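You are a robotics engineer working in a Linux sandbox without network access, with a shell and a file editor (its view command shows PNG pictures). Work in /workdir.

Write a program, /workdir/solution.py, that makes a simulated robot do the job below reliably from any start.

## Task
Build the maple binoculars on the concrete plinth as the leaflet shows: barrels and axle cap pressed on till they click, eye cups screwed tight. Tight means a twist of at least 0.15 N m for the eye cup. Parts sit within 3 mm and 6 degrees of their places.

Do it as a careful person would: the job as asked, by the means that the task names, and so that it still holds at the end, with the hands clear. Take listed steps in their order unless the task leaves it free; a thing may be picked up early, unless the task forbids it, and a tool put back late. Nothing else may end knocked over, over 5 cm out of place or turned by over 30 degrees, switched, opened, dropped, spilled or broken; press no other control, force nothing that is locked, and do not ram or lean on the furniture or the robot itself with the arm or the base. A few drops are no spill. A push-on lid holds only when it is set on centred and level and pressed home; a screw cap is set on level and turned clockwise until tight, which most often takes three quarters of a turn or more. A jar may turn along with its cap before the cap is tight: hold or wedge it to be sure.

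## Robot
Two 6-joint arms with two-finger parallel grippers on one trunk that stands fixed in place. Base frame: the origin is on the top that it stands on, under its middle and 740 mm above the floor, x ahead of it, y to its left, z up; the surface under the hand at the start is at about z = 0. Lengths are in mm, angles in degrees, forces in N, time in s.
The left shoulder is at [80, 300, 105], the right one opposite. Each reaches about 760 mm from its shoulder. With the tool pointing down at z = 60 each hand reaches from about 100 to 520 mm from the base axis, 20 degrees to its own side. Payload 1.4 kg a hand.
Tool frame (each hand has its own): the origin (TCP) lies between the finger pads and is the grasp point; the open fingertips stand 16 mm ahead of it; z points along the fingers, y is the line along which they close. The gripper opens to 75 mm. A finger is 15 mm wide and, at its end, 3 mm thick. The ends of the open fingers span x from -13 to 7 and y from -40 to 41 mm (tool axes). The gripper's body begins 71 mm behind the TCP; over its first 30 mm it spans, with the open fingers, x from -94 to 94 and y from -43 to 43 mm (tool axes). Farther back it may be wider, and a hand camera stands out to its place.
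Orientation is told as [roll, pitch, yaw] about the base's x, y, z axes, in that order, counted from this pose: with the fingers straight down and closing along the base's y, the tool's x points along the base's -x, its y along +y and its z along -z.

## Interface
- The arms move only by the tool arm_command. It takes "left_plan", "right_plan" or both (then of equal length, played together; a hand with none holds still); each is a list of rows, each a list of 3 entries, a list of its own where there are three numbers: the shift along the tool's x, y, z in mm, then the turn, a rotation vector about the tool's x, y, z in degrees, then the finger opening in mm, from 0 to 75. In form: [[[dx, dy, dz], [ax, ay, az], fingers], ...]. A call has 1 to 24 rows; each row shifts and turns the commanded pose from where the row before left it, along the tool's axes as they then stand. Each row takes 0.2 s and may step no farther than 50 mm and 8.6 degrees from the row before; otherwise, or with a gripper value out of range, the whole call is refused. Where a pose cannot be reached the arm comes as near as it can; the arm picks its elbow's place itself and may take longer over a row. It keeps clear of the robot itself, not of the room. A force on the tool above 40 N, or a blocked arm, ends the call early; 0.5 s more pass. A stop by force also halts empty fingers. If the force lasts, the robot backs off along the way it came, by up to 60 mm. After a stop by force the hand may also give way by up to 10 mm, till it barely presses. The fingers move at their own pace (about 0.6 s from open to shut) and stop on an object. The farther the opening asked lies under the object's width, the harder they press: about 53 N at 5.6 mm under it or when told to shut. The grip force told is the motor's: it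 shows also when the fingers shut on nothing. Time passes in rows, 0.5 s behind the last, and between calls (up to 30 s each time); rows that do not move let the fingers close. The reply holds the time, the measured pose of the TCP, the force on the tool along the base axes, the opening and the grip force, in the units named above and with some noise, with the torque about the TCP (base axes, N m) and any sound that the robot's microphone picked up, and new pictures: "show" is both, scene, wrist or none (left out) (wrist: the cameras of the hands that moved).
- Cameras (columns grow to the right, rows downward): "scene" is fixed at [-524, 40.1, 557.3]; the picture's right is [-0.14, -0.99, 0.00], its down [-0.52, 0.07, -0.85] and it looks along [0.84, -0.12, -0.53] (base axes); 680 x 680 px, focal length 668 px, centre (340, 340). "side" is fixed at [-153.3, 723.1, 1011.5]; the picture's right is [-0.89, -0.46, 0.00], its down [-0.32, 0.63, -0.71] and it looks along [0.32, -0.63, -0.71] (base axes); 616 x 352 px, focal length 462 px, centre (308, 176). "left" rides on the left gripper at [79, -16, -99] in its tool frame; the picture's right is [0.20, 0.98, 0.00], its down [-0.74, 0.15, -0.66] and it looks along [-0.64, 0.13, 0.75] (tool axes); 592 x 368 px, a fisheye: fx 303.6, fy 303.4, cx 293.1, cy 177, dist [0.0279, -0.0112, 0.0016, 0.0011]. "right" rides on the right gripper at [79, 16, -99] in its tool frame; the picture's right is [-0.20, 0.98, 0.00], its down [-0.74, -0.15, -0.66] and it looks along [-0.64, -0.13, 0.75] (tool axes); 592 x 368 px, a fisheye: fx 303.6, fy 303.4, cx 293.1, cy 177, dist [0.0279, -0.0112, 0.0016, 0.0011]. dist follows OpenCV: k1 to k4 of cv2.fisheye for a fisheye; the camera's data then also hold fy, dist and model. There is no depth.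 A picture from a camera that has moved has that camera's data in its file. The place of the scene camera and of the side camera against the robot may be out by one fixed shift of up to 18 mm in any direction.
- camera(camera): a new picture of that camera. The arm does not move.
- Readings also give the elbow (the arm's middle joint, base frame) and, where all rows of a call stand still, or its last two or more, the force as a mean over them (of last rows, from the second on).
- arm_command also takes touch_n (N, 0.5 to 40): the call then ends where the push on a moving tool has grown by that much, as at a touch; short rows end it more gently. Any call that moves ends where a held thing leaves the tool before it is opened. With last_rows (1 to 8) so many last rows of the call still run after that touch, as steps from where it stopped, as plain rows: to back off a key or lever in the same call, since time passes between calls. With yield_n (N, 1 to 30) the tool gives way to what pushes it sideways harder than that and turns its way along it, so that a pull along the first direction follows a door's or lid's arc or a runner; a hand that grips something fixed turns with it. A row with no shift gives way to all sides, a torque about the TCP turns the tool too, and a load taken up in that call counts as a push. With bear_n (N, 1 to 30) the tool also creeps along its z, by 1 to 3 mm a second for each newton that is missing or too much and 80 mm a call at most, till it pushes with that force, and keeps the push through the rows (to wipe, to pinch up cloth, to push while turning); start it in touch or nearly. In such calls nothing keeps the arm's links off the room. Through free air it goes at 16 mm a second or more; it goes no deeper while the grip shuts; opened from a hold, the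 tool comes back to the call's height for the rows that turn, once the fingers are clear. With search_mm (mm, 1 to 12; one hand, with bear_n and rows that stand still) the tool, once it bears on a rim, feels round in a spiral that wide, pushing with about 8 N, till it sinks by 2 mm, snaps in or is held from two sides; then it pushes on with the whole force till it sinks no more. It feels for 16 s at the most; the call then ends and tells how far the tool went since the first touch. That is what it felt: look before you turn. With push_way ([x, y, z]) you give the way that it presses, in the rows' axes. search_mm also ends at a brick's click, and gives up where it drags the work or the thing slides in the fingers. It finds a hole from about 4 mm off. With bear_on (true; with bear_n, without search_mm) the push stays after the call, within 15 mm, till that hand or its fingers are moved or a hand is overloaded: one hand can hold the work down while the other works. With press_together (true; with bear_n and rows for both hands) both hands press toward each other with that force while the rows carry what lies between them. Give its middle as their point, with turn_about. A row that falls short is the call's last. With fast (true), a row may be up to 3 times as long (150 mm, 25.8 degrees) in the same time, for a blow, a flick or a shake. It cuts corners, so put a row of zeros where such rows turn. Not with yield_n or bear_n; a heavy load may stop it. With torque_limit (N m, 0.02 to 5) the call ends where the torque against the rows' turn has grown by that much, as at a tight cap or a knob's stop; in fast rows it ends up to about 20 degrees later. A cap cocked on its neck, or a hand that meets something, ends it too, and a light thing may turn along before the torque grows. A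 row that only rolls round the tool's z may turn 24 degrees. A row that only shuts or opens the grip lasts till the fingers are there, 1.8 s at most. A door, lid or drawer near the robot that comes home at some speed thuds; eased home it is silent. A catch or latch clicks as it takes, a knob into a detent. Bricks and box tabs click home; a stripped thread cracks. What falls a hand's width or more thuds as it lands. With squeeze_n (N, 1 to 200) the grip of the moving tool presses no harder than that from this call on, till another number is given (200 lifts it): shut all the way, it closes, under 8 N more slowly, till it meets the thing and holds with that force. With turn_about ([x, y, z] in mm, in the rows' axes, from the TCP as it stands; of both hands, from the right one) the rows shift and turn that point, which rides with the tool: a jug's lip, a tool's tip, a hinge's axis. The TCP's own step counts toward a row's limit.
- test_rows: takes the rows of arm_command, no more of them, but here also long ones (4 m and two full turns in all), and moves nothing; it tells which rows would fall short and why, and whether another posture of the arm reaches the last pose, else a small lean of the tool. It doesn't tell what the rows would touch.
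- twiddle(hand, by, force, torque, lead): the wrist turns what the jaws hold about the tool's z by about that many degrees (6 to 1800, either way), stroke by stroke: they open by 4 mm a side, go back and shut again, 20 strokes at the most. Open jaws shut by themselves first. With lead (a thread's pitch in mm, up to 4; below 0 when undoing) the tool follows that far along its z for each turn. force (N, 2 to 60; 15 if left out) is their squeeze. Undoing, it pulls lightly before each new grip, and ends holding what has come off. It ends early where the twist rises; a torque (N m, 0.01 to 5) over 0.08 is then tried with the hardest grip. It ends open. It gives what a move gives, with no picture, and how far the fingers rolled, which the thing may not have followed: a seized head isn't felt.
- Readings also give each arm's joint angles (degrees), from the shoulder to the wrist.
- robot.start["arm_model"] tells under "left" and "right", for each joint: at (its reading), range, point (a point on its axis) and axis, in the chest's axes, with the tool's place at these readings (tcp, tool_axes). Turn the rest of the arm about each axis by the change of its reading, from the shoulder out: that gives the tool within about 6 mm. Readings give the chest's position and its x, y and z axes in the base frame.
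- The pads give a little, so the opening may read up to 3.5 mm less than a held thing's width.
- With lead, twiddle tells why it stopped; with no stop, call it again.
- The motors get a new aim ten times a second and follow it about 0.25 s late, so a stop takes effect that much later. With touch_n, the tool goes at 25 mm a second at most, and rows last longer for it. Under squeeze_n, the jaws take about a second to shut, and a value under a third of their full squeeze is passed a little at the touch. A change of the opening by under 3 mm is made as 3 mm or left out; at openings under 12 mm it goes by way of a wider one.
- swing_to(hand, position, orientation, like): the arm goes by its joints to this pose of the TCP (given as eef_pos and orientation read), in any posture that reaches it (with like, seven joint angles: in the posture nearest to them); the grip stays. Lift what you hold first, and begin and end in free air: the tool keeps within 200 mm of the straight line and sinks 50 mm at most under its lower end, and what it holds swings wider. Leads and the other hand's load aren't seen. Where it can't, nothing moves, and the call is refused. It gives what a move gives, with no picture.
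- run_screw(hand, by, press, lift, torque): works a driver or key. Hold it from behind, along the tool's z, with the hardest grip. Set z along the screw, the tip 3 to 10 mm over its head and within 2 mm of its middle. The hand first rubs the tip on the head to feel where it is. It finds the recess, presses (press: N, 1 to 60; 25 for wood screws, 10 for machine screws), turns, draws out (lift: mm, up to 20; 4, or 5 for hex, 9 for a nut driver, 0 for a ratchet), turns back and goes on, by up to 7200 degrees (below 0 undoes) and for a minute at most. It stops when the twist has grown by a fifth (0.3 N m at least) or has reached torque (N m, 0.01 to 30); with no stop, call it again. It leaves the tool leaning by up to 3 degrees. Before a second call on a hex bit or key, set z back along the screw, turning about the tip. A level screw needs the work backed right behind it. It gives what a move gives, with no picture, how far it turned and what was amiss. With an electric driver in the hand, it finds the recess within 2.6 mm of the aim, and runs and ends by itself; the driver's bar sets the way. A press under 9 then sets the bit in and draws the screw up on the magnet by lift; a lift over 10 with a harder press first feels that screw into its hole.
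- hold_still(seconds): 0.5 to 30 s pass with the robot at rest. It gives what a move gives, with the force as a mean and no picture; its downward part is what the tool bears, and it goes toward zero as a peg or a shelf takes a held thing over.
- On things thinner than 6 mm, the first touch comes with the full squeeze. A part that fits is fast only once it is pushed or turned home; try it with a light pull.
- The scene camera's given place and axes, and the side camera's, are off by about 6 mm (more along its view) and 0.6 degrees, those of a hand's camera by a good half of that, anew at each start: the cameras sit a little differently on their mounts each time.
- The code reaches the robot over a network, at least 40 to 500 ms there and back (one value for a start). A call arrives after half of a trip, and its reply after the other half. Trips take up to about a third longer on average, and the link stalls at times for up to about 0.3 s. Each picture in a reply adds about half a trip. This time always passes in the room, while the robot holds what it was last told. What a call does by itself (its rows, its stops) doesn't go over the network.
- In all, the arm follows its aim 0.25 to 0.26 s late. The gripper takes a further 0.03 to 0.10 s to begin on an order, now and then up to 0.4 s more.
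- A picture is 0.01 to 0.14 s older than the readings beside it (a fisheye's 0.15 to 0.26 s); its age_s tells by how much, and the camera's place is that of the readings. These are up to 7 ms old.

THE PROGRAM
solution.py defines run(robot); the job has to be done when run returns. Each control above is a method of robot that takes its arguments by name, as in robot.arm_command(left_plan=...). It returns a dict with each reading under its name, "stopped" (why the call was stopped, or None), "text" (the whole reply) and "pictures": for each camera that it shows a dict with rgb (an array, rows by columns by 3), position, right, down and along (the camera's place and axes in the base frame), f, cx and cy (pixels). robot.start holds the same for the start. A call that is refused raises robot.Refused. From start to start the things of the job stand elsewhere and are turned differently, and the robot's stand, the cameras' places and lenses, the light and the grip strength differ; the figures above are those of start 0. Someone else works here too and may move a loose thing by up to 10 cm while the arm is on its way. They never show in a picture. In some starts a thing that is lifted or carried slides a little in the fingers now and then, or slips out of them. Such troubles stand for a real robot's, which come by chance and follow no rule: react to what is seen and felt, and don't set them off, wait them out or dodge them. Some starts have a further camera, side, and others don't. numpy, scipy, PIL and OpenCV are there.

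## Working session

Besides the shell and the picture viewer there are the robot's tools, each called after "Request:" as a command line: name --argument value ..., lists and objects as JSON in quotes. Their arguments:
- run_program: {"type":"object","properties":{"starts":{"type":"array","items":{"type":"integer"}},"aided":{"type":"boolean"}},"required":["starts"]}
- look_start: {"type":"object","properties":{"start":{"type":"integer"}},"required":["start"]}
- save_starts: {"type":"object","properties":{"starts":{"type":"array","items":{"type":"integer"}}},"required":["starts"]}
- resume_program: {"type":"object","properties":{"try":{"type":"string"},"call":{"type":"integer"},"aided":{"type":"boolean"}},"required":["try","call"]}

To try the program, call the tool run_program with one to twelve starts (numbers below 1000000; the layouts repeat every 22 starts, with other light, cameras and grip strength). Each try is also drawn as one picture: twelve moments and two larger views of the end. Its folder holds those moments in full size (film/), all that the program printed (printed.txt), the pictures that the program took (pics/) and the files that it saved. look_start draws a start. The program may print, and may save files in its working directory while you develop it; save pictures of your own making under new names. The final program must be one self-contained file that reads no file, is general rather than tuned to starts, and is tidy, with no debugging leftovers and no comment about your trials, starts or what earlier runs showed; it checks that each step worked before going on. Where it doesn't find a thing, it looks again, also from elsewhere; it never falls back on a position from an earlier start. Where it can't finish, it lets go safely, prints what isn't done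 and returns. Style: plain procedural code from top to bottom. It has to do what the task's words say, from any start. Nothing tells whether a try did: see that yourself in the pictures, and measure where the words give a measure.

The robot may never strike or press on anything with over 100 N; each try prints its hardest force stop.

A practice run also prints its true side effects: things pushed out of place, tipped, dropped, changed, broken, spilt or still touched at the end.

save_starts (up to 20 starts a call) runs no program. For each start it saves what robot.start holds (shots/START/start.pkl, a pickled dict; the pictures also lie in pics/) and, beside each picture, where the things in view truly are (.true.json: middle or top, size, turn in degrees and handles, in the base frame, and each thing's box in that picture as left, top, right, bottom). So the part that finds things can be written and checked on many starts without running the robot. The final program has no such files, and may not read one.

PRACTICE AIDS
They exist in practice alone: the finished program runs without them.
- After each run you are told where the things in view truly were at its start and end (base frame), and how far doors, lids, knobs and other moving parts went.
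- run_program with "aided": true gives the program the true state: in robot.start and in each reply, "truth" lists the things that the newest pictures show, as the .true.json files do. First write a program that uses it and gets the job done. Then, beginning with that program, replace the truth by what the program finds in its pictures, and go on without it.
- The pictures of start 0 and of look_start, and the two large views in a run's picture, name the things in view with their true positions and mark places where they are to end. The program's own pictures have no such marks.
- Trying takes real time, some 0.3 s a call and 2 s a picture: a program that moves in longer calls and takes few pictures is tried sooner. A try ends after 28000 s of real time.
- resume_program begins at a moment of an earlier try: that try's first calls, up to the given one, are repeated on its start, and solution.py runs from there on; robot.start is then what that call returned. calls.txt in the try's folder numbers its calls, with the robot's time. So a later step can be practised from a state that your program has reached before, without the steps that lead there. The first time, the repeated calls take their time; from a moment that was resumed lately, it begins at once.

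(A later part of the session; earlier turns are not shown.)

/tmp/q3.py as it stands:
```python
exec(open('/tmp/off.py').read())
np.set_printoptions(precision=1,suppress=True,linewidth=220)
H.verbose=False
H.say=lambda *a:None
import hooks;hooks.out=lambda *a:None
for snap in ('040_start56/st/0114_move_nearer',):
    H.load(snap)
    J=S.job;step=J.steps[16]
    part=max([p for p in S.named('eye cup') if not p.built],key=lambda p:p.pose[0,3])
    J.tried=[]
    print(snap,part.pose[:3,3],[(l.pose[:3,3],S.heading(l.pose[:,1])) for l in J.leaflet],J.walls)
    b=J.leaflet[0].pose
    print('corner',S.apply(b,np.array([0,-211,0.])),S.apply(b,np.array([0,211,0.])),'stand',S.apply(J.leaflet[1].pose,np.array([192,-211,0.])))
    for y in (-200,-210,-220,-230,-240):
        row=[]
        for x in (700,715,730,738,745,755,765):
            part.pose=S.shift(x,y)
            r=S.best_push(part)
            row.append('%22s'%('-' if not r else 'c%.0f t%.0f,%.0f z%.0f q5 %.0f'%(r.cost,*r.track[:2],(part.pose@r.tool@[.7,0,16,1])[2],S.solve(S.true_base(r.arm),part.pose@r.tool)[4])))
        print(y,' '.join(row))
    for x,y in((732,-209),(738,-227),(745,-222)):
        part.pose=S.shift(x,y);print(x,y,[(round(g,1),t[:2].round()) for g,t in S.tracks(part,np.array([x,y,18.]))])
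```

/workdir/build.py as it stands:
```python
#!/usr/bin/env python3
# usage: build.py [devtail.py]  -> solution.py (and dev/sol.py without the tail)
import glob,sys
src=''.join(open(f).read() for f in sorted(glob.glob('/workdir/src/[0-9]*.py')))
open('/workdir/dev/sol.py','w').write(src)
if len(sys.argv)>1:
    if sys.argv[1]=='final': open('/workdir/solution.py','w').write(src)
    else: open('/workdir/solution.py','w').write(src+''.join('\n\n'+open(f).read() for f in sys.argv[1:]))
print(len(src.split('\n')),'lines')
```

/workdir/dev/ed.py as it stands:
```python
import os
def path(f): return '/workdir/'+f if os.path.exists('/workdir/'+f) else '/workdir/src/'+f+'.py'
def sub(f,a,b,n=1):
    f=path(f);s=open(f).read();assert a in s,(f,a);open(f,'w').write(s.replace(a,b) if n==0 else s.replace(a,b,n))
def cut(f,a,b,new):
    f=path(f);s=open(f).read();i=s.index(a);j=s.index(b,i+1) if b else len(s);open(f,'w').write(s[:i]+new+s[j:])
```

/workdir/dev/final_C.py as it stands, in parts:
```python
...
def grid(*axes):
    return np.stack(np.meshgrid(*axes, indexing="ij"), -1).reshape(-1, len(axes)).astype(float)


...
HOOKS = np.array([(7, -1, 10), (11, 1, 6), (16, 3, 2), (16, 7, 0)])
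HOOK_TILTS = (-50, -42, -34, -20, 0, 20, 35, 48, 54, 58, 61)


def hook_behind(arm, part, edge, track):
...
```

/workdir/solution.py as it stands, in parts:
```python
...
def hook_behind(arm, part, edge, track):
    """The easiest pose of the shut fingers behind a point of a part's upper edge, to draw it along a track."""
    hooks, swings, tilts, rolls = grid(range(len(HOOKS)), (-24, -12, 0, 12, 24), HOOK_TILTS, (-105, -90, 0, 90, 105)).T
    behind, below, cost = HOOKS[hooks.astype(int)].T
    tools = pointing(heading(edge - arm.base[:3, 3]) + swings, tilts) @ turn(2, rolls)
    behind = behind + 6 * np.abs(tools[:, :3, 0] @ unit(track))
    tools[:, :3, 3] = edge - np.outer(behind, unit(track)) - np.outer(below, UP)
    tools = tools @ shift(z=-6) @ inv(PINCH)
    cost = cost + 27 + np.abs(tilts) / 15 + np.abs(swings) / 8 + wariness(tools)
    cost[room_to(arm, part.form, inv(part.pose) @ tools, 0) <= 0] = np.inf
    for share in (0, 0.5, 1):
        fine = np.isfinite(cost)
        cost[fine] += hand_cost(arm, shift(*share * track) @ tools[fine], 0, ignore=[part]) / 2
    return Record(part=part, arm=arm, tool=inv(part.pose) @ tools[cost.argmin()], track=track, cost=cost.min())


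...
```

Request:
run_program --starts '[144,34,46,48,136,134]'

```text
start 144: the program ran to its end; ended at 276 s after 114 calls; force stops 0; side effects: none; picture: runs/052_start144/film.png
truly, at the start (base frame, mm): concrete plinth middle [365.0, -215.0, 16.0], turned -45.0 degrees; axle bridge middle [277.0, 183.0, 37.0], turned -3.0 degrees; eyepiece yoke middle [507.0, -106.0, 6.0], turned -54.0 degrees; lens hood middle [336.0, -358.0, 17.0], turned -69.0 degrees; objective lens middle [86.0, -48.0, 8.0], turned -149.0 degrees; prism housing middle [231.0, 27.0, 39.0], turned -98.0 degrees; lens hood middle [717.0, -470.0, 17.0], turned 3.0 degrees; objective lens middle [585.0, -214.0, 8.0], turned -21.0 degrees; prism housing middle [531.0, -372.0, 39.0], turned 134.0 degrees; long eyepiece middle [170.0, 130.0, 13.0], turned 63.0 degrees; short eyepiece middle [405.0, -438.0, 7.0], turned -157.0 degrees; dioptre ring middle [286.0, -264.0, 6.0], turned 49.0 degrees; focus ring middle [427.0, -107.0, 7.0], turned -24.0 degrees; maple barrel middle [279.0, -71.0, 24.0], turned -87.0 degrees; eye cup middle [158.0, -176.0, 9.0], turned -15.0 degrees; maple barrel middle [377.0, -3.0, 24.0], turned 77.0 degrees
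truly, at the end (base frame, mm): concrete plinth middle [365.0, -215.0, 16.0], turned -45.0 degrees; axle bridge middle [277.0, 183.0, 37.0], turned -3.0 degrees; eyepiece yoke middle [507.0, -106.0, 6.0], turned -54.0 degrees; lens hood middle [336.0, -358.0, 17.0], turned -69.0 degrees; objective lens middle [86.0, -48.0, 8.0], turned -149.0 degrees; prism housing middle [231.0, 27.0, 39.0], turned -98.0 degrees; lens hood middle [650.0, -450.0, 17.0], turned 3.0 degrees; objective lens middle [585.0, -214.0, 8.0], turned -21.0 degrees; prism housing middle [531.0, -372.0, 39.0], turned 134.0 degrees; long eyepiece middle [170.0, 130.0, 13.0], turned 63.0 degrees; short eyepiece middle [405.0, -438.0, 7.0], turned -157.0 degrees; dioptre ring middle [286.0, -264.0, 6.0], turned 49.0 degrees; focus ring middle [427.0, -107.0, 7.0], turned -24.0 degrees; maple barrel middle [247.0, -485.0, 38.0], turned -133.0 degrees; eye cup middle [158.0, -176.0, 9.0], turned -15.0 degrees; maple barrel middle [348.0, -560.0, 38.0], turned 159.0 degrees
114 prepared
calls 114 looks 32 real 285 cpu 26 []

start 34: the program ran to its end; ended at 317 s after 136 calls; force stops 0; side effects: none; picture: runs/052_start34/film.png
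truly, at the start (base frame, mm): concrete plinth middle [365.0, -215.0, 16.0], turned -45.0 degrees; axle bridge middle [277.0, 183.0, 37.0], turned -3.0 degrees; eyepiece yoke middle [507.0, -106.0, 6.0], turned -54.0 degrees; lens hood middle [336.0, -358.0, 17.0], turned -69.0 degrees; objective lens middle [86.0, -48.0, 8.0], turned -149.0 degrees; prism housing middle [231.0, 27.0, 39.0], turned -98.0 degrees; lens hood middle [717.0, -470.0, 17.0], turned 3.0 degrees; objective lens middle [585.0, -214.0, 8.0], turned -21.0 degrees; prism housing middle [531.0, -372.0, 39.0], turned 134.0 degrees; long eyepiece middle [170.0, 130.0, 13.0], turned 63.0 degrees; short eyepiece middle [405.0, -438.0, 7.0], turned -157.0 degrees; dioptre ring middle [286.0, -264.0, 6.0], turned 49.0 degrees; focus ring middle [427.0, -107.0, 7.0], turned -24.0 degrees; maple barrel middle [279.0, -71.0, 24.0], turned -87.0 degrees; eye cup middle [158.0, -176.0, 9.0], turned -15.0 degrees; maple barrel middle [377.0, -3.0, 24.0], turned 77.0 degrees
truly, at the end (base frame, mm): concrete plinth middle [365.0, -215.0, 16.0], turned -45.0 degrees; axle bridge middle [277.0, 183.0, 37.0], turned -3.0 degrees; eyepiece yoke middle [507.0, -106.0, 6.0], turned -54.0 degrees; lens hood middle [336.0, -358.0, 17.0], turned -69.0 degrees; objective lens middle [86.0, -48.0, 8.0], turned -149.0 degrees; prism housing middle [231.0, 27.0, 39.0], turned -98.0 degrees; lens hood middle [651.0, -449.0, 17.0], turned 2.0 degrees; objective lens middle [585.0, -214.0, 8.0], turned -21.0 degrees; prism housing middle [531.0, -372.0, 39.0], turned 134.0 degrees; long eyepiece middle [170.0, 130.0, 13.0], turned 63.0 degrees; short eyepiece middle [405.0, -438.0, 7.0], turned -157.0 degrees;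 dioptre ring middle [286.0, -264.0, 6.0], turned 49.0 degrees; focus ring middle [427.0, -107.0, 7.0], turned -24.0 degrees; maple barrel middle [229.0, -469.0, 38.0], turned -138.0 degrees; eye cup middle [158.0, -176.0, 9.0], turned -15.0 degrees; maple barrel middle [329.0, -535.0, 38.0], turned 159.0 degrees
136 prepared
calls 136 looks 35 real 301 cpu 29 []

start 46: the program ran to its end; ended at 302 s after 137 calls; force stops 0; side effects: none; picture: runs/052_start46/film.png
truly, at the start (base frame, mm): concrete plinth middle [259.0, -258.0, 16.0], turned 140.0 degrees; axle bridge middle [440.0, -168.0, 37.0], turned 137.0 degrees; eyepiece yoke middle [413.0, -326.0, 6.0], turned -99.0 degrees; lens hood middle [123.0, -128.0, 17.0], turned -124.0 degrees; objective lens middle [163.0, -11.0, 8.0], turned 131.0 degrees; prism housing middle [314.0, 43.0, 39.0], turned 45.0 degrees; lens hood middle [605.0, -496.0, 17.0], turned 62.0 degrees; objective lens middle [699.0, -513.0, 8.0], turned -18.0 degrees; prism housing middle [611.0, -335.0, 39.0], turned 131.0 degrees; long eyepiece middle [347.0, -13.0, 13.0], turned 164.0 degrees; short eyepiece middle [757.0, -323.0, 7.0], turned 80.0 degrees; dioptre ring middle [546.0, -307.0, 6.0], turned -1.0 degrees; focus ring middle [205.0, 78.0, 7.0], turned 15.0 degrees; maple barrel middle [295.0, -123.0, 24.0], turned 132.0 degrees; eye cup middle [279.0, 200.0, 9.0], turned -178.0 degrees; maple barrel middle [232.0, -409.0, 24.0], turned -20.0 degrees
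truly, at the end (base frame, mm): concrete plinth middle [259.0, -258.0, 16.0], turned 140.0 degrees; axle bridge middle [440.0, -168.0, 37.0], turned 137.0 degrees; eyepiece yoke middle [413.0, -326.0, 6.0], turned -99.0 degrees; lens hood middle [123.0, -128.0, 17.0], turned -124.0 degrees; objective lens middle [163.0, -11.0, 8.0], turned 131.0 degrees; prism housing middle [314.0, 43.0, 39.0], turned 45.0 degrees; lens hood middle [605.0, -496.0, 17.0], turned 62.0 degrees; objective lens middle [646.0, -464.0, 8.0], turned -19.0 degrees; prism housing middle [455.0, -464.0, 39.0], turned 27.0 degrees; long eyepiece middle [347.0, -13.0, 13.0], turned 164.0 degrees; short eyepiece middle [686.0, -320.0, 7.0], turned 80.0 degrees; dioptre ring middle [546.0, -307.0, 6.0], turned -1.0 degrees; focus ring middle [205.0, 78.0, 7.0], turned 15.0 degrees; maple barrel middle [373.0, -607.0, 38.0], turned 134.0 degrees; eye cup middle [279.0, 200.0, 9.0], turned -178.0 degrees; maple barrel middle [265.0, -543.0, 38.0], turned -163.0 degrees
137 prepared
calls 137 looks 38 real 301 cpu 31 []

start 48: the program ran to its end; ended at 357 s after 148 calls; force stops 0; side effects: none; picture: runs/052_start48/film.png
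truly, at the start (base frame, mm): concrete plinth middle [376.0, -221.0, 16.0], turned -45.0 degrees; axle bridge middle [398.0, -21.0, 37.0], turned -60.0 degrees; eyepiece yoke middle [759.0, -472.0, 6.0], turned 163.0 degrees; lens hood middle [534.0, -232.0, 17.0], turned -112.0 degrees; objective lens middle [151.0, -212.0, 8.0], turned -78.0 degrees; prism housing middle [208.0, 0.0, 39.0], turned 61.0 degrees; lens hood middle [588.0, -340.0, 17.0], turned 40.0 degrees; objective lens middle [760.0, -277.0, 8.0], turned -135.0 degrees; prism housing middle [262.0, -299.0, 39.0], turned -179.0 degrees; long eyepiece middle [315.0, -54.0, 13.0], turned -163.0 degrees; short eyepiece middle [585.0, -424.0, 7.0], turned -142.0 degrees; dioptre ring middle [450.0, -348.0, 6.0], turned 169.0 degrees; focus ring middle [254.0, -87.0, 7.0], turned 3.0 degrees; maple barrel middle [126.0, 96.0, 24.0], turned 139.0 degrees; eye cup middle [110.0, -7.0, 9.0], turned -71.0 degrees; maple barrel middle [313.0, -371.0, 24.0], turned 53.0 degrees
truly, at the end (base frame, mm): concrete plinth middle [376.0, -221.0, 16.0], turned -45.0 degrees; axle bridge middle [398.0, -21.0, 37.0], turned -60.0 degrees; eyepiece yoke middle [660.0, -444.0, 6.0], turned 161.0 degrees; lens hood middle [534.0, -232.0, 17.0], turned -112.0 degrees; objective lens middle [151.0, -212.0, 8.0], turned -78.0 degrees; prism housing middle [208.0, 0.0, 39.0], turned 61.0 degrees; lens hood middle [588.0, -340.0, 17.0], turned 40.0 degrees; objective lens middle [685.0, -277.0, 8.0], turned -135.0 degrees; prism housing middle [262.0, -299.0, 39.0], turned -179.0 degrees; long eyepiece middle [315.0, -54.0, 13.0], turned -163.0 degrees; short eyepiece middle [585.0, -424.0, 7.0], turned -142.0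 degrees; dioptre ring middle [450.0, -348.0, 6.0], turned 169.0 degrees; focus ring middle [254.0, -87.0, 7.0], turned 3.0 degrees; maple barrel middle [146.0, 92.0, 38.0], turned 45.0 degrees; eye cup middle [110.0, -7.0, 9.0], turned -71.0 degrees; maple barrel middle [309.0, -492.0, 38.0], turned -178.0 degrees
148 prepared
calls 148 looks 38 real 360 cpu 33 []

start 136: the program ran to its end; ended at 356 s after 148 calls; force stops 0; side effects: none; picture: runs/052_start136/film.png
truly, at the start (base frame, mm): concrete plinth middle [376.0, -221.0, 16.0], turned -45.0 degrees; axle bridge middle [398.0, -21.0, 37.0], turned -60.0 degrees; eyepiece yoke middle [759.0, -472.0, 6.0], turned 163.0 degrees; lens hood middle [534.0, -232.0, 17.0], turned -112.0 degrees; objective lens middle [151.0, -212.0, 8.0], turned -78.0 degrees; prism housing middle [208.0, 0.0, 39.0], turned 61.0 degrees; lens hood middle [588.0, -340.0, 17.0], turned 40.0 degrees; objective lens middle [760.0, -277.0, 8.0], turned -135.0 degrees; prism housing middle [262.0, -299.0, 39.0], turned -179.0 degrees; long eyepiece middle [315.0, -54.0, 13.0], turned -163.0 degrees; short eyepiece middle [585.0, -424.0, 7.0], turned -142.0 degrees; dioptre ring middle [450.0, -348.0, 6.0], turned 169.0 degrees; focus ring middle [254.0, -87.0, 7.0], turned 3.0 degrees; maple barrel middle [126.0, 96.0, 24.0], turned 139.0 degrees; eye cup middle [110.0, -7.0, 9.0], turned -71.0 degrees; maple barrel middle [313.0, -371.0, 24.0], turned 53.0 degrees
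truly, at the end (base frame, mm): concrete plinth middle [376.0, -221.0, 16.0], turned -45.0 degrees; axle bridge middle [398.0, -21.0, 37.0], turned -60.0 degrees; eyepiece yoke middle [656.0, -448.0, 6.0], turned 158.0 degrees; lens hood middle [534.0, -232.0, 17.0], turned -112.0 degrees; objective lens middle [151.0, -212.0, 8.0], turned -78.0 degrees; prism housing middle [208.0, 0.0, 39.0], turned 61.0 degrees; lens hood middle [588.0, -340.0, 17.0], turned 40.0 degrees; objective lens middle [678.0, -280.0, 8.0], turned -134.0 degrees; prism housing middle [262.0, -299.0, 39.0], turned -179.0 degrees; long eyepiece middle [315.0, -54.0, 13.0], turned -163.0 degrees; short eyepiece middle [585.0, -424.0, 7.0], turned -142.0 degrees; dioptre ring middle [450.0, -348.0, 6.0], turned 169.0 degrees; focus ring middle [254.0, -87.0, 7.0], turned 3.0 degrees; maple barrel middle [134.0, 96.0, 38.0], turned 72.0 degrees; eye cup middle [110.0, -7.0, 9.0], turned -71.0 degrees; maple barrel middle [341.0, -491.0, 38.0], turned -179.0 degrees
148 prepared
calls 148 looks 38 real 345 cpu 27 []

start 134: the program ran to its end; ended at 319 s after 148 calls; force stops 0; side effects: none; picture: runs/052_start134/film.png
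truly, at the start (base frame, mm): concrete plinth middle [259.0, -258.0, 16.0], turned 140.0 degrees; axle bridge middle [440.0, -168.0, 37.0], turned 137.0 degrees; eyepiece yoke middle [413.0, -326.0, 6.0], turned -99.0 degrees; lens hood middle [123.0, -128.0, 17.0], turned -124.0 degrees; objective lens middle [163.0, -11.0, 8.0], turned 131.0 degrees; prism housing middle [314.0, 43.0, 39.0], turned 45.0 degrees; lens hood middle [605.0, -496.0, 17.0], turned 62.0 degrees; objective lens middle [699.0, -513.0, 8.0], turned -18.0 degrees; prism housing middle [611.0, -335.0, 39.0], turned 131.0 degrees; long eyepiece middle [347.0, -13.0, 13.0], turned 164.0 degrees; short eyepiece middle [757.0, -323.0, 7.0], turned 80.0 degrees; dioptre ring middle [546.0, -307.0, 6.0], turned -1.0 degrees; focus ring middle [205.0, 78.0, 7.0], turned 15.0 degrees; maple barrel middle [295.0, -123.0, 24.0], turned 132.0 degrees; eye cup middle [279.0, 200.0, 9.0], turned -178.0 degrees; maple barrel middle [232.0, -409.0, 24.0], turned -20.0 degrees
truly, at the end (base frame, mm): concrete plinth middle [259.0, -258.0, 16.0], turned 140.0 degrees; axle bridge middle [440.0, -168.0, 37.0], turned 137.0 degrees; eyepiece yoke middle [413.0, -326.0, 6.0], turned -99.0 degrees; lens hood middle [123.0, -128.0, 17.0], turned -124.0 degrees; objective lens middle [163.0, -11.0, 8.0], turned 131.0 degrees; prism housing middle [314.0, 43.0, 39.0], turned 45.0 degrees; lens hood middle [605.0, -496.0, 17.0], turned 62.0 degrees; objective lens middle [655.0, -449.0, 8.0], turned -20.0 degrees; prism housing middle [87.0, 108.0, 39.0], turned -31.0 degrees; long eyepiece middle [347.0, -13.0, 13.0], turned 164.0 degrees; short eyepiece middle [681.0, -324.0, 7.0], turned 80.0 degrees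; dioptre ring middle [546.0, -307.0, 6.0], turned -1.0 degrees; focus ring middle [205.0, 78.0, 7.0], turned 15.0 degrees; maple barrel middle [373.0, -585.0, 38.0], turned 174.0 degrees; eye cup middle [279.0, 200.0, 9.0], turned -178.0 degrees; eye cup middle [603.0, -229.0, 9.0], turned 164.0 degrees
148 prepared
calls 148 looks 38 real 337 cpu 32 []
```

```bash
cd /workdir && for s in 144 34 46 48 136 134; do echo == $s; grep "best_push\|push_along\|move_nearer\|PRINT\|search\|eye cup" runs/052_start$s/log.txt | cut -c1-170 | uniq; done; sed -n 1,45p runs/052_start144/log.txt | cut -c1-200
```

```text
== 144
[35]  search ['axle cap', 'eye cup']
    15 eye cup [ 154.99 -174.91   -0.06] slant 0.0 yaw 0 
    17 eye cup [ 738.74 -220.89   -0.01] slant 0.0 yaw 0 
[40] move_nearer lens hood
[40]  best_push -> right cost 1 tip [ 42. -11.  26.] track [-63.  17.] q [-19.  70.  38.  18.  -3.  87.] tilt 54
[40]  push_along lens hood [ 718.11 -467.86]
[53]  push_along -> F [1.1, -0.5, -0.5]
[53] move_nearer -> True [ 717.69 -467.53   -0.03] slant 0.1
[53] search ['lens hood']
[55] move_nearer barrel
[76] move_nearer -> True [ 349.65 -560.07    0.02] slant 0.0
[76] move_nearer barrel
[100] move_nearer -> True [ 249.98 -483.32    0.05] slant 0.2
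[100] move_nearer eye cup
[100]  best_push -> right cost 17 tip [26.  7. 17.] track [-63. -17.] q [ -0.  69.  47.   8. -16.  80.] tilt 58
[100]  push_along eye cup [ 741.28 -218.59]
[112]  push_along -> F [-1.8, 0.9, -0.7]
[112] move_nearer -> True [ 740.77 -218.56   -0.01] slant 0.0
[112] search ['eye cup']
    15 eye cup [ 158.47 -174.38   -0.05] slant 0.0 yaw 0 
    17 eye cup [ 670.7  -234.63   -0.02] slant 0.0 yaw -0 
[114] PRINT prepared
== 34
[35]  search ['axle cap', 'eye cup']
    13 eye cup [ 154.77 -177.57   -0.01] slant 0.0 yaw -0 
    17 eye cup [ 738.1  -230.12   -0.  ] slant 0.0 yaw -0 
[40] move_nearer lens hood
[40]  best_push -> right cost 1 tip [ 42. -11.  26.] track [-63.  17.] q [-19.  70.  38.  18.  -3.  88.] tilt 54
[40]  push_along lens hood [ 714.81 -475.63]
[53]  push_along -> F [2.3, -0.4, -1.8]
[53] move_nearer -> True [ 713.9  -475.5     0.02] slant 0.0
[53] search ['lens hood']
[55] move_nearer barrel
[80] move_nearer -> True [ 326.55 -538.      0.02] slant 0.0
[80] move_nearer barrel
[105] move_nearer -> True [ 228.06 -470.49    0.01] slant 0.2
[105] move_nearer eye cup
[105]  best_push -> right cost 19 tip [33. -0. 15.] track [-65.   0.] q [ -2.  68.  53.  -0. -17.  95.] tilt 61
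[105]  push_along eye cup [ 739.98 -229.38]
[119]  push_along -> F [2.2, -0.9, -0.1]
[119] move_nearer -> True [ 739.41 -229.57   -0.04] slant 0.0
[119] search ['eye cup']
[122] move_nearer eye cup
[122]  best_push -> right cost 2 tip [29. 17. 11.] track [-56. -33.] q [ 3. 60. 48. 37. -2. 87.] tilt 35
[122]  push_along eye cup [ 669.16 -228.97]
[134]  push_along -> F [-0.1, 0.0, -2.0]
[134] move_nearer -> True [ 668.99 -229.14   -0.04] slant 0.0
[134] search ['eye cup']
    13 eye cup [ 157.99 -176.57    0.02] slant 0.0 yaw -0 
    17 eye cup [ 603.7  -261.9    -0.02] slant 0.0 yaw 0 
[136] PRINT prepared
== 46
[36]  search ['lens', 'dioptre ring', 'axle cap', 'short eyepiece']
    5 eye cup [285.99 201.63  -0.14] slant 0.0 yaw -0 
    12 eye cup [ 612.86 -228.66   -0.03] slant 0.0 yaw 0 
[41] move_nearer lens
[41]  best_push -> right cost 26 tip [ 22. -22.  16.] track [-46.  46.] q [ -15.   70.   40.   23.    3. -102.] tilt 48
[41]  push_along lens [ 710.64 -513.39]
[53]  push_along -> F [4.4, -0.8, 0.1]
[53] move_nearer -> True [ 710.08 -512.75    0.03] slant 0.0
[53] search ['lens']
[55] move_nearer barrel
[76] move_nearer -> True [ 278.8  -542.84    0.03] slant 0.0
[76] move_nearer barrel
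[100] move_nearer -> True [ 388.74 -604.2     0.05] slant 0.0
[100] move_nearer short eyepiece
[100]  best_push -> right cost 34 tip [  9. -33.   7.] track [-9. 34.] q [  -0.   73.   35.   25.    1. -103.] tilt 48
[100]  best_push -> right cost 4 tip [28. -0. 11.] track [-65.   0.] q [-6. 75. 37. 11. -4. 88.] tilt 58
[123] move_nearer -> True [ 771.86 -317.89    0.04] slant 0.0
[123] move_nearer short eyepiece
[123]  best_push -> right cost 4 tip [28. -0. 11.] track [-65.   0.] q [-6. 75. 37. 11. -4. 88.] tilt 58
[123]  push_along short eyepiece [ 771.86 -317.89]
[135]  push_along -> F [-0.5, -0.1, -0.1]
[135] move_nearer -> True [ 771.8  -317.85    0.05] slant 0.0
[135] search ['short eyepiece']
    5 eye cup [287.65 203.57  -0.16] slant 0.0 yaw -0 
    12 eye cup [ 615.37 -224.93   -0.03] slant 0.1 yaw 0 
[137] PRINT prepared
== 48
[36]  search ['axle cap', 'short eyepiece']
    10 eye cup [109.92  -8.94  -0.15] slant 0.0 yaw -0 
    12 eye cup [ 489.52 -299.9    -0.14] slant 0.0 yaw -0 
[41] move_nearer lens
[41]  best_push -> right cost 6 tip [38.  0. 12.] track [-65.   0.] q [  3.  74.  39.  11.  -9. -96.] tilt 58
[41]  push_along lens [ 762.92 -282.19]
[54]  push_along -> F [0.4, 0.1, -0.2]
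[54] move_nearer -> True [ 760.61 -282.19    0.22] slant 0.1
[54] search ['lens']
[56] move_nearer barrel
[80] move_nearer -> True [145.74  92.35  -0.05] slant 0.0
[80] move_nearer barrel
[103] move_nearer -> True [ 308.44 -493.99   -0.04] slant 0.1
[103] move_nearer yoke
[103]  best_push -> right cost 23 tip [27. 27.  4.] track [-46. -46.] q [ -7.  77.  38.   5.   5. -87.] tilt 61
[103]  push_along yoke [ 759.74 -475.5 ]
[114]  push_along -> F [0.1, 0.4, -1.3]
[114] move_nearer -> True [ 759.02 -475.5    -0.06] slant 0.1
[114] search ['yoke']
[116] move_nearer yoke
[116]  best_push -> right cost 16 tip [ 19. -32.   4.] track [-32.  56.] q [-23.  78.  36.   7.  -5.  87.] tilt 61
[116]  push_along yoke [ 745.85 -508.37]
[129]  push_along -> F [-1.5, 0.4, -0.8]
[129] move_nearer -> True [ 746.43 -507.05   -0.02] slant 0.1
[129] search ['yoke']
[131] move_nearer yoke
[131]  best_push -> right cost 10 tip [ 61. -16.   8.] track [-63.  17.] q [-13.  77.  37.   7.  -9. -96.] tilt 61
[131]  push_along yoke [ 727.78 -463.45]
[145]  push_along -> F [0.6, 1.3, -0.7]
[145] move_nearer -> True [ 727.88 -463.3    -0.05] slant 0.0
[145] search ['yoke']
    10 eye cup [110.52  -5.29  -0.04] slant 0.1 yaw -0 
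    12 eye cup [ 489.34 -297.97   -0.14] slant 0.0 yaw -0 
[148] PRINT prepared
== 136
[36]  search ['axle cap', 'short eyepiece']
    10 eye cup [107.42  -7.04  -0.09] slant 0.0 yaw -0 
    13 eye cup [ 489.83 -294.66   -0.01] slant 0.0 yaw 0 
[41] move_nearer lens
[41]  best_push -> right cost 6 tip [38. -0. 12.] track [-65.   0.] q [  3.  72.  42.   9.  -9. -96.] tilt 58
[41]  push_along lens [ 761.61 -273.89]
[55]  push_along -> F [0.6, 0.2, 0.6]
[55] move_nearer -> True [ 760.67 -274.09    0.05] slant 0.0
[55] search ['lens']
[57] move_nearer barrel
[83] move_nearer -> True [133.2   98.61  -0.04] slant 0.0
[83] move_nearer barrel
[104] move_nearer -> True [ 344.44 -487.63    0.03] slant 0.0
[104] move_nearer yoke
[104]  best_push -> right cost 22 tip [27. 27.  4.] track [-46. -46.] q [ -7.  76.  40.   4.   5. -87.] tilt 61
[104]  push_along yoke [ 762.99 -467.89]
[116]  push_along -> F [0.7, -1.0, -0.2]
[116] move_nearer -> True [ 762.32 -467.82    0.01] slant 0.1
[116] search ['yoke']
[118] move_nearer yoke
[118]  best_push -> right cost 16 tip [ 19. -32.   4.] track [-32.  56.] q [-24.  76.  40.   5.  -5.  87.] tilt 61
[118]  push_along yoke [ 745.94 -502.56]
[130]  push_along -> F [1.4, -0.4, -0.6]
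[130] move_nearer -> True [ 746.65 -501.78   -0.04] slant 0.2
[130] search ['yoke']
[133] move_nearer yoke
[133]  best_push -> right cost 10 tip [ 61. -16.   8.] track [-63.  17.] q [-13.  76.  37.   7. -10. -96.] tilt 61
[133]  push_along yoke [ 730.84 -462.57]
[145]  push_along -> F [-1.0, -0.4, -2.6]
[145] move_nearer -> True [ 731.09 -462.9    -0.04] slant 0.1
[145] search ['yoke']
    10 eye cup [110.66  -3.87  -0.05] slant 0.1 yaw -0 
    13 eye cup [ 491.75 -292.75   -0.03] slant 0.0 yaw 0 
[148] PRINT prepared
== 134
[36]  search ['lens', 'dioptre ring', 'axle cap', 'short eyepiece']
    6 eye cup [291.8  197.69  -0.11] slant 0.0 yaw 0 
    10 eye cup [ 610.57 -238.68   -0.  ] slant 0.1 yaw 0 
[43] move_nearer lens
[43]  best_push -> right cost 26 tip [ 18. -31.  14.] track [-32.  56.] q [-16.  73.  32.  28.   3. -87.] tilt 48
[43]  push_along lens [ 704.19 -524.8 ]
[58]  push_along -> F [2.1, -0.4, 0.1]
[58] move_nearer -> True [ 703.33 -523.88    0.02] slant 0.0
[58] search ['lens']
[61] move_nearer barrel
[81] move_nearer -> True [ 273.27 -512.41   -0.02] slant 0.0
[81] move_nearer barrel
[108] move_nearer -> True [ 373.35 -595.48    0.02] slant 0.0
[108] move_nearer short eyepiece
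[108]  best_push -> right cost 28 tip [ 17. -17.  15.] track [-46.  46.] q [  -3.   74.   32.   27.   -8. -112.] tilt 48
[108]  best_push -> right cost 4 tip [28.  0. 11.] track [-65.   0.] q [-7. 74. 39. 10. -3. 88.] tilt 58
[132] move_nearer -> True [ 763.61 -339.83    0.05] slant 0.1
[132] move_nearer short eyepiece
[132]  best_push -> right cost 4 tip [28.  0. 11.] track [-65.   0.] q [-7. 74. 39. 10. -3. 88.] tilt 58
[132]  push_along short eyepiece [ 763.61 -339.83]
[146]  push_along -> F [1.7, 0.5, -0.8]
[146] move_nearer -> True [ 763.54 -339.65    0.06] slant 0.1
[146] search ['short eyepiece']
    6 eye cup [292.28 193.99  -0.14] slant 0.0 yaw 0 
    10 eye cup [ 609.64 -242.8    -0.08] slant 0.1 yaw -0 
[148] PRINT prepared
[6]  look r 11  pli0:89
[9]  look r 13  pli0:95
[11]  look r 13  pli0:82
[14]  look r 13  pli0:96
[16]  look r 15  pli0:97
[19]  look r 15  pli0:93
[22]  look l 6  pli0:77
[24]  look l 11  pli0:88
[27]  look l 13  
[29]  look l 13  pli0:90
[32]  look l 13  
[34]  look l 13  
[35]  search ['axle cap', 'eye cup']
[38]   look r 17  
[40]   look r 18  
[40]  label_sign -> -5.4
[40]  label_sign -> -5.4
[40]  label_sign -> -5.4
    16 axle cap [ 512.55 -563.24   -0.01] slant 0.0 yaw 0 
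    1 barrel [273.71 -32.05  31.52] slant 101.2 yaw -86 
    11 barrel [366.6  -36.38  31.76] slant 101.4 yaw 77 
    4 bridge [273.65 185.6   -0.02] slant 0.3 yaw -3 
    6 dioptre ring [ 284.58 -262.5     0.07] slant 0.0 yaw -0 
    15 eye cup [ 154.99 -174.91   -0.06] slant 0.0 yaw 0 
    17 eye cup [ 738.74 -220.89   -0.01] slant 0.0 yaw 0 
    9 focus ring [ 424.88 -104.5    -0.03] slant 0.0 yaw -0 
    10 lens [ 584.38 -211.35    0.09] slant 0.0 yaw -0 
    12 lens [ 82.7  -47.03  -0.01] slant 0.0 yaw -0 
    2 lens hood [ 335.11 -356.57   -0.05] slant 0.0 yaw 0 
    8 lens hood [ 718.11 -467.86   -0.06] slant 0.1 yaw -0 
    7 long eyepiece [166.7  132.24   0.07] slant 0.0 yaw -0 
    0 plinth [ 363.63 -212.3     0.16] slant 0.2 yaw -45 
    3 prism housing [227.16  23.23  -0.07] slant 0.1 yaw 82 
    13 prism housing [ 525.96 -365.16    0.01] slant 0.1 yaw -45 
    14 short eyepiece [ 404.72 -436.25    0.03] slant 0.0 yaw -0 
    5 yoke [ 505.04 -103.23   -0.12] slant 0.1 yaw 127 
[40] survey -> 
[40] move_nearer lens hood
[40]  best_move -> None
[40]  best_push -> right cost 1 tip [ 42. -11.  26.] track [-63.  17.] q [-19.  70.  38.  18.  -3.  87.] tilt 54
[40]  push_along lens hood [ 718.11 -467.86]
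[44]   look r 18  
[47]   look r 18  hoo8:77
[49]   settle 1 steps [-1.88 -2.3   2.02 -0.13  0.08 -0.18] -> [-0.48 -1.05  0.53  0.13 -0.66  0.4 ] 0.7
[53]  push_along -> F [1.1, -0.5, -0.5]
```

```bash
cd /workdir && python3 - <<'E'
import sys;sys.path.insert(0,'dev')
from ed import *
sub('8_build','HOOK_TILTS = (-50, -42, -34, -20, 0, 20, 35, 48, 54, 58, 61)\n','HOOK_TILTS = (-50, -42, -34, -20, 0, 20, 35, 48, 54, 58, 61)\nHOOK_SWINGS = (-24, -12, 0, 12, 24)  # how far the hand may face aside from the line out of its base\n')
sub('8_build','grid(range(len(HOOKS)), (-24, -12, 0, 12, 24), HOOK_TILTS','grid(range(len(HOOKS)), HOOK_SWINGS, HOOK_TILTS')
E
./build.py final && cp solution.py dev/final_D.py && diff dev/final_C.py dev/final_D.py; python3 -m py_compile solution.py; python3 /tmp/q3.py | tail -8 | head -3; df -h . | tail -1
```

```text
2684 lines
2053a2054
> HOOK_SWINGS = (-24, -12, 0, 12, 24)  # how far the hand may face aside from the line out of its base
2058c2059
<     hooks, tilts, rolls = grid(range(len(HOOKS)), HOOK_TILTS, (-105, -90, 0, 90, 105)).T
---
>     hooks, swings, tilts, rolls = grid(range(len(HOOKS)), HOOK_SWINGS, HOOK_TILTS, (-105, -90, 0, 90, 105)).T
2060c2061
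<     tools = pointing(heading(edge - arm.base[:3, 3]), tilts) @ turn(2, rolls)
---
>     tools = pointing(heading(edge - arm.base[:3, 3]) + swings, tilts) @ turn(2, rolls)
2064c2065
<     cost = cost + 27 + np.abs(tilts) / 15 + wariness(tools)
---
>     cost = cost + 27 + np.abs(tilts) / 15 + np.abs(swings) / 8 + wariness(tools)
-200 c10 t-56,-33 z11 q5 -24 c10 t-46,-46 z15 q5 -28 c15 t-56,-33 z17 q5 -17 c18 t-46,-46 z17 q5 -29 c28 t-63,-17 z19 q5 -16 c37 t-30,17 z15 q5 -18                      -
-210 c4 t-56,-33 z11 q5 -14 c5 t-56,-33 z11 q5 -14 c11 t-56,-33 z15 q5 -16 c16 t-56,-33 z17 q5 -17 c21 t-56,-33 z19 q5 -17  c30 t-65,0 z19 q5 -16 c37 t-30,17 z15 q5 -18
-220 c-2 t-56,-33 z11 q5 -14 c2 t-56,-33 z11 q5 -14 c8 t-56,-33 z15 q5 -16 c10 t-56,-33 z15 q5 -16 c13 t-63,-17 z15 q5 -16 c18 t-56,-33 z19 q5 -17  c24 t-65,0 z19 q5 -17
/dev/vda        252G   63G   19G  77% /
```

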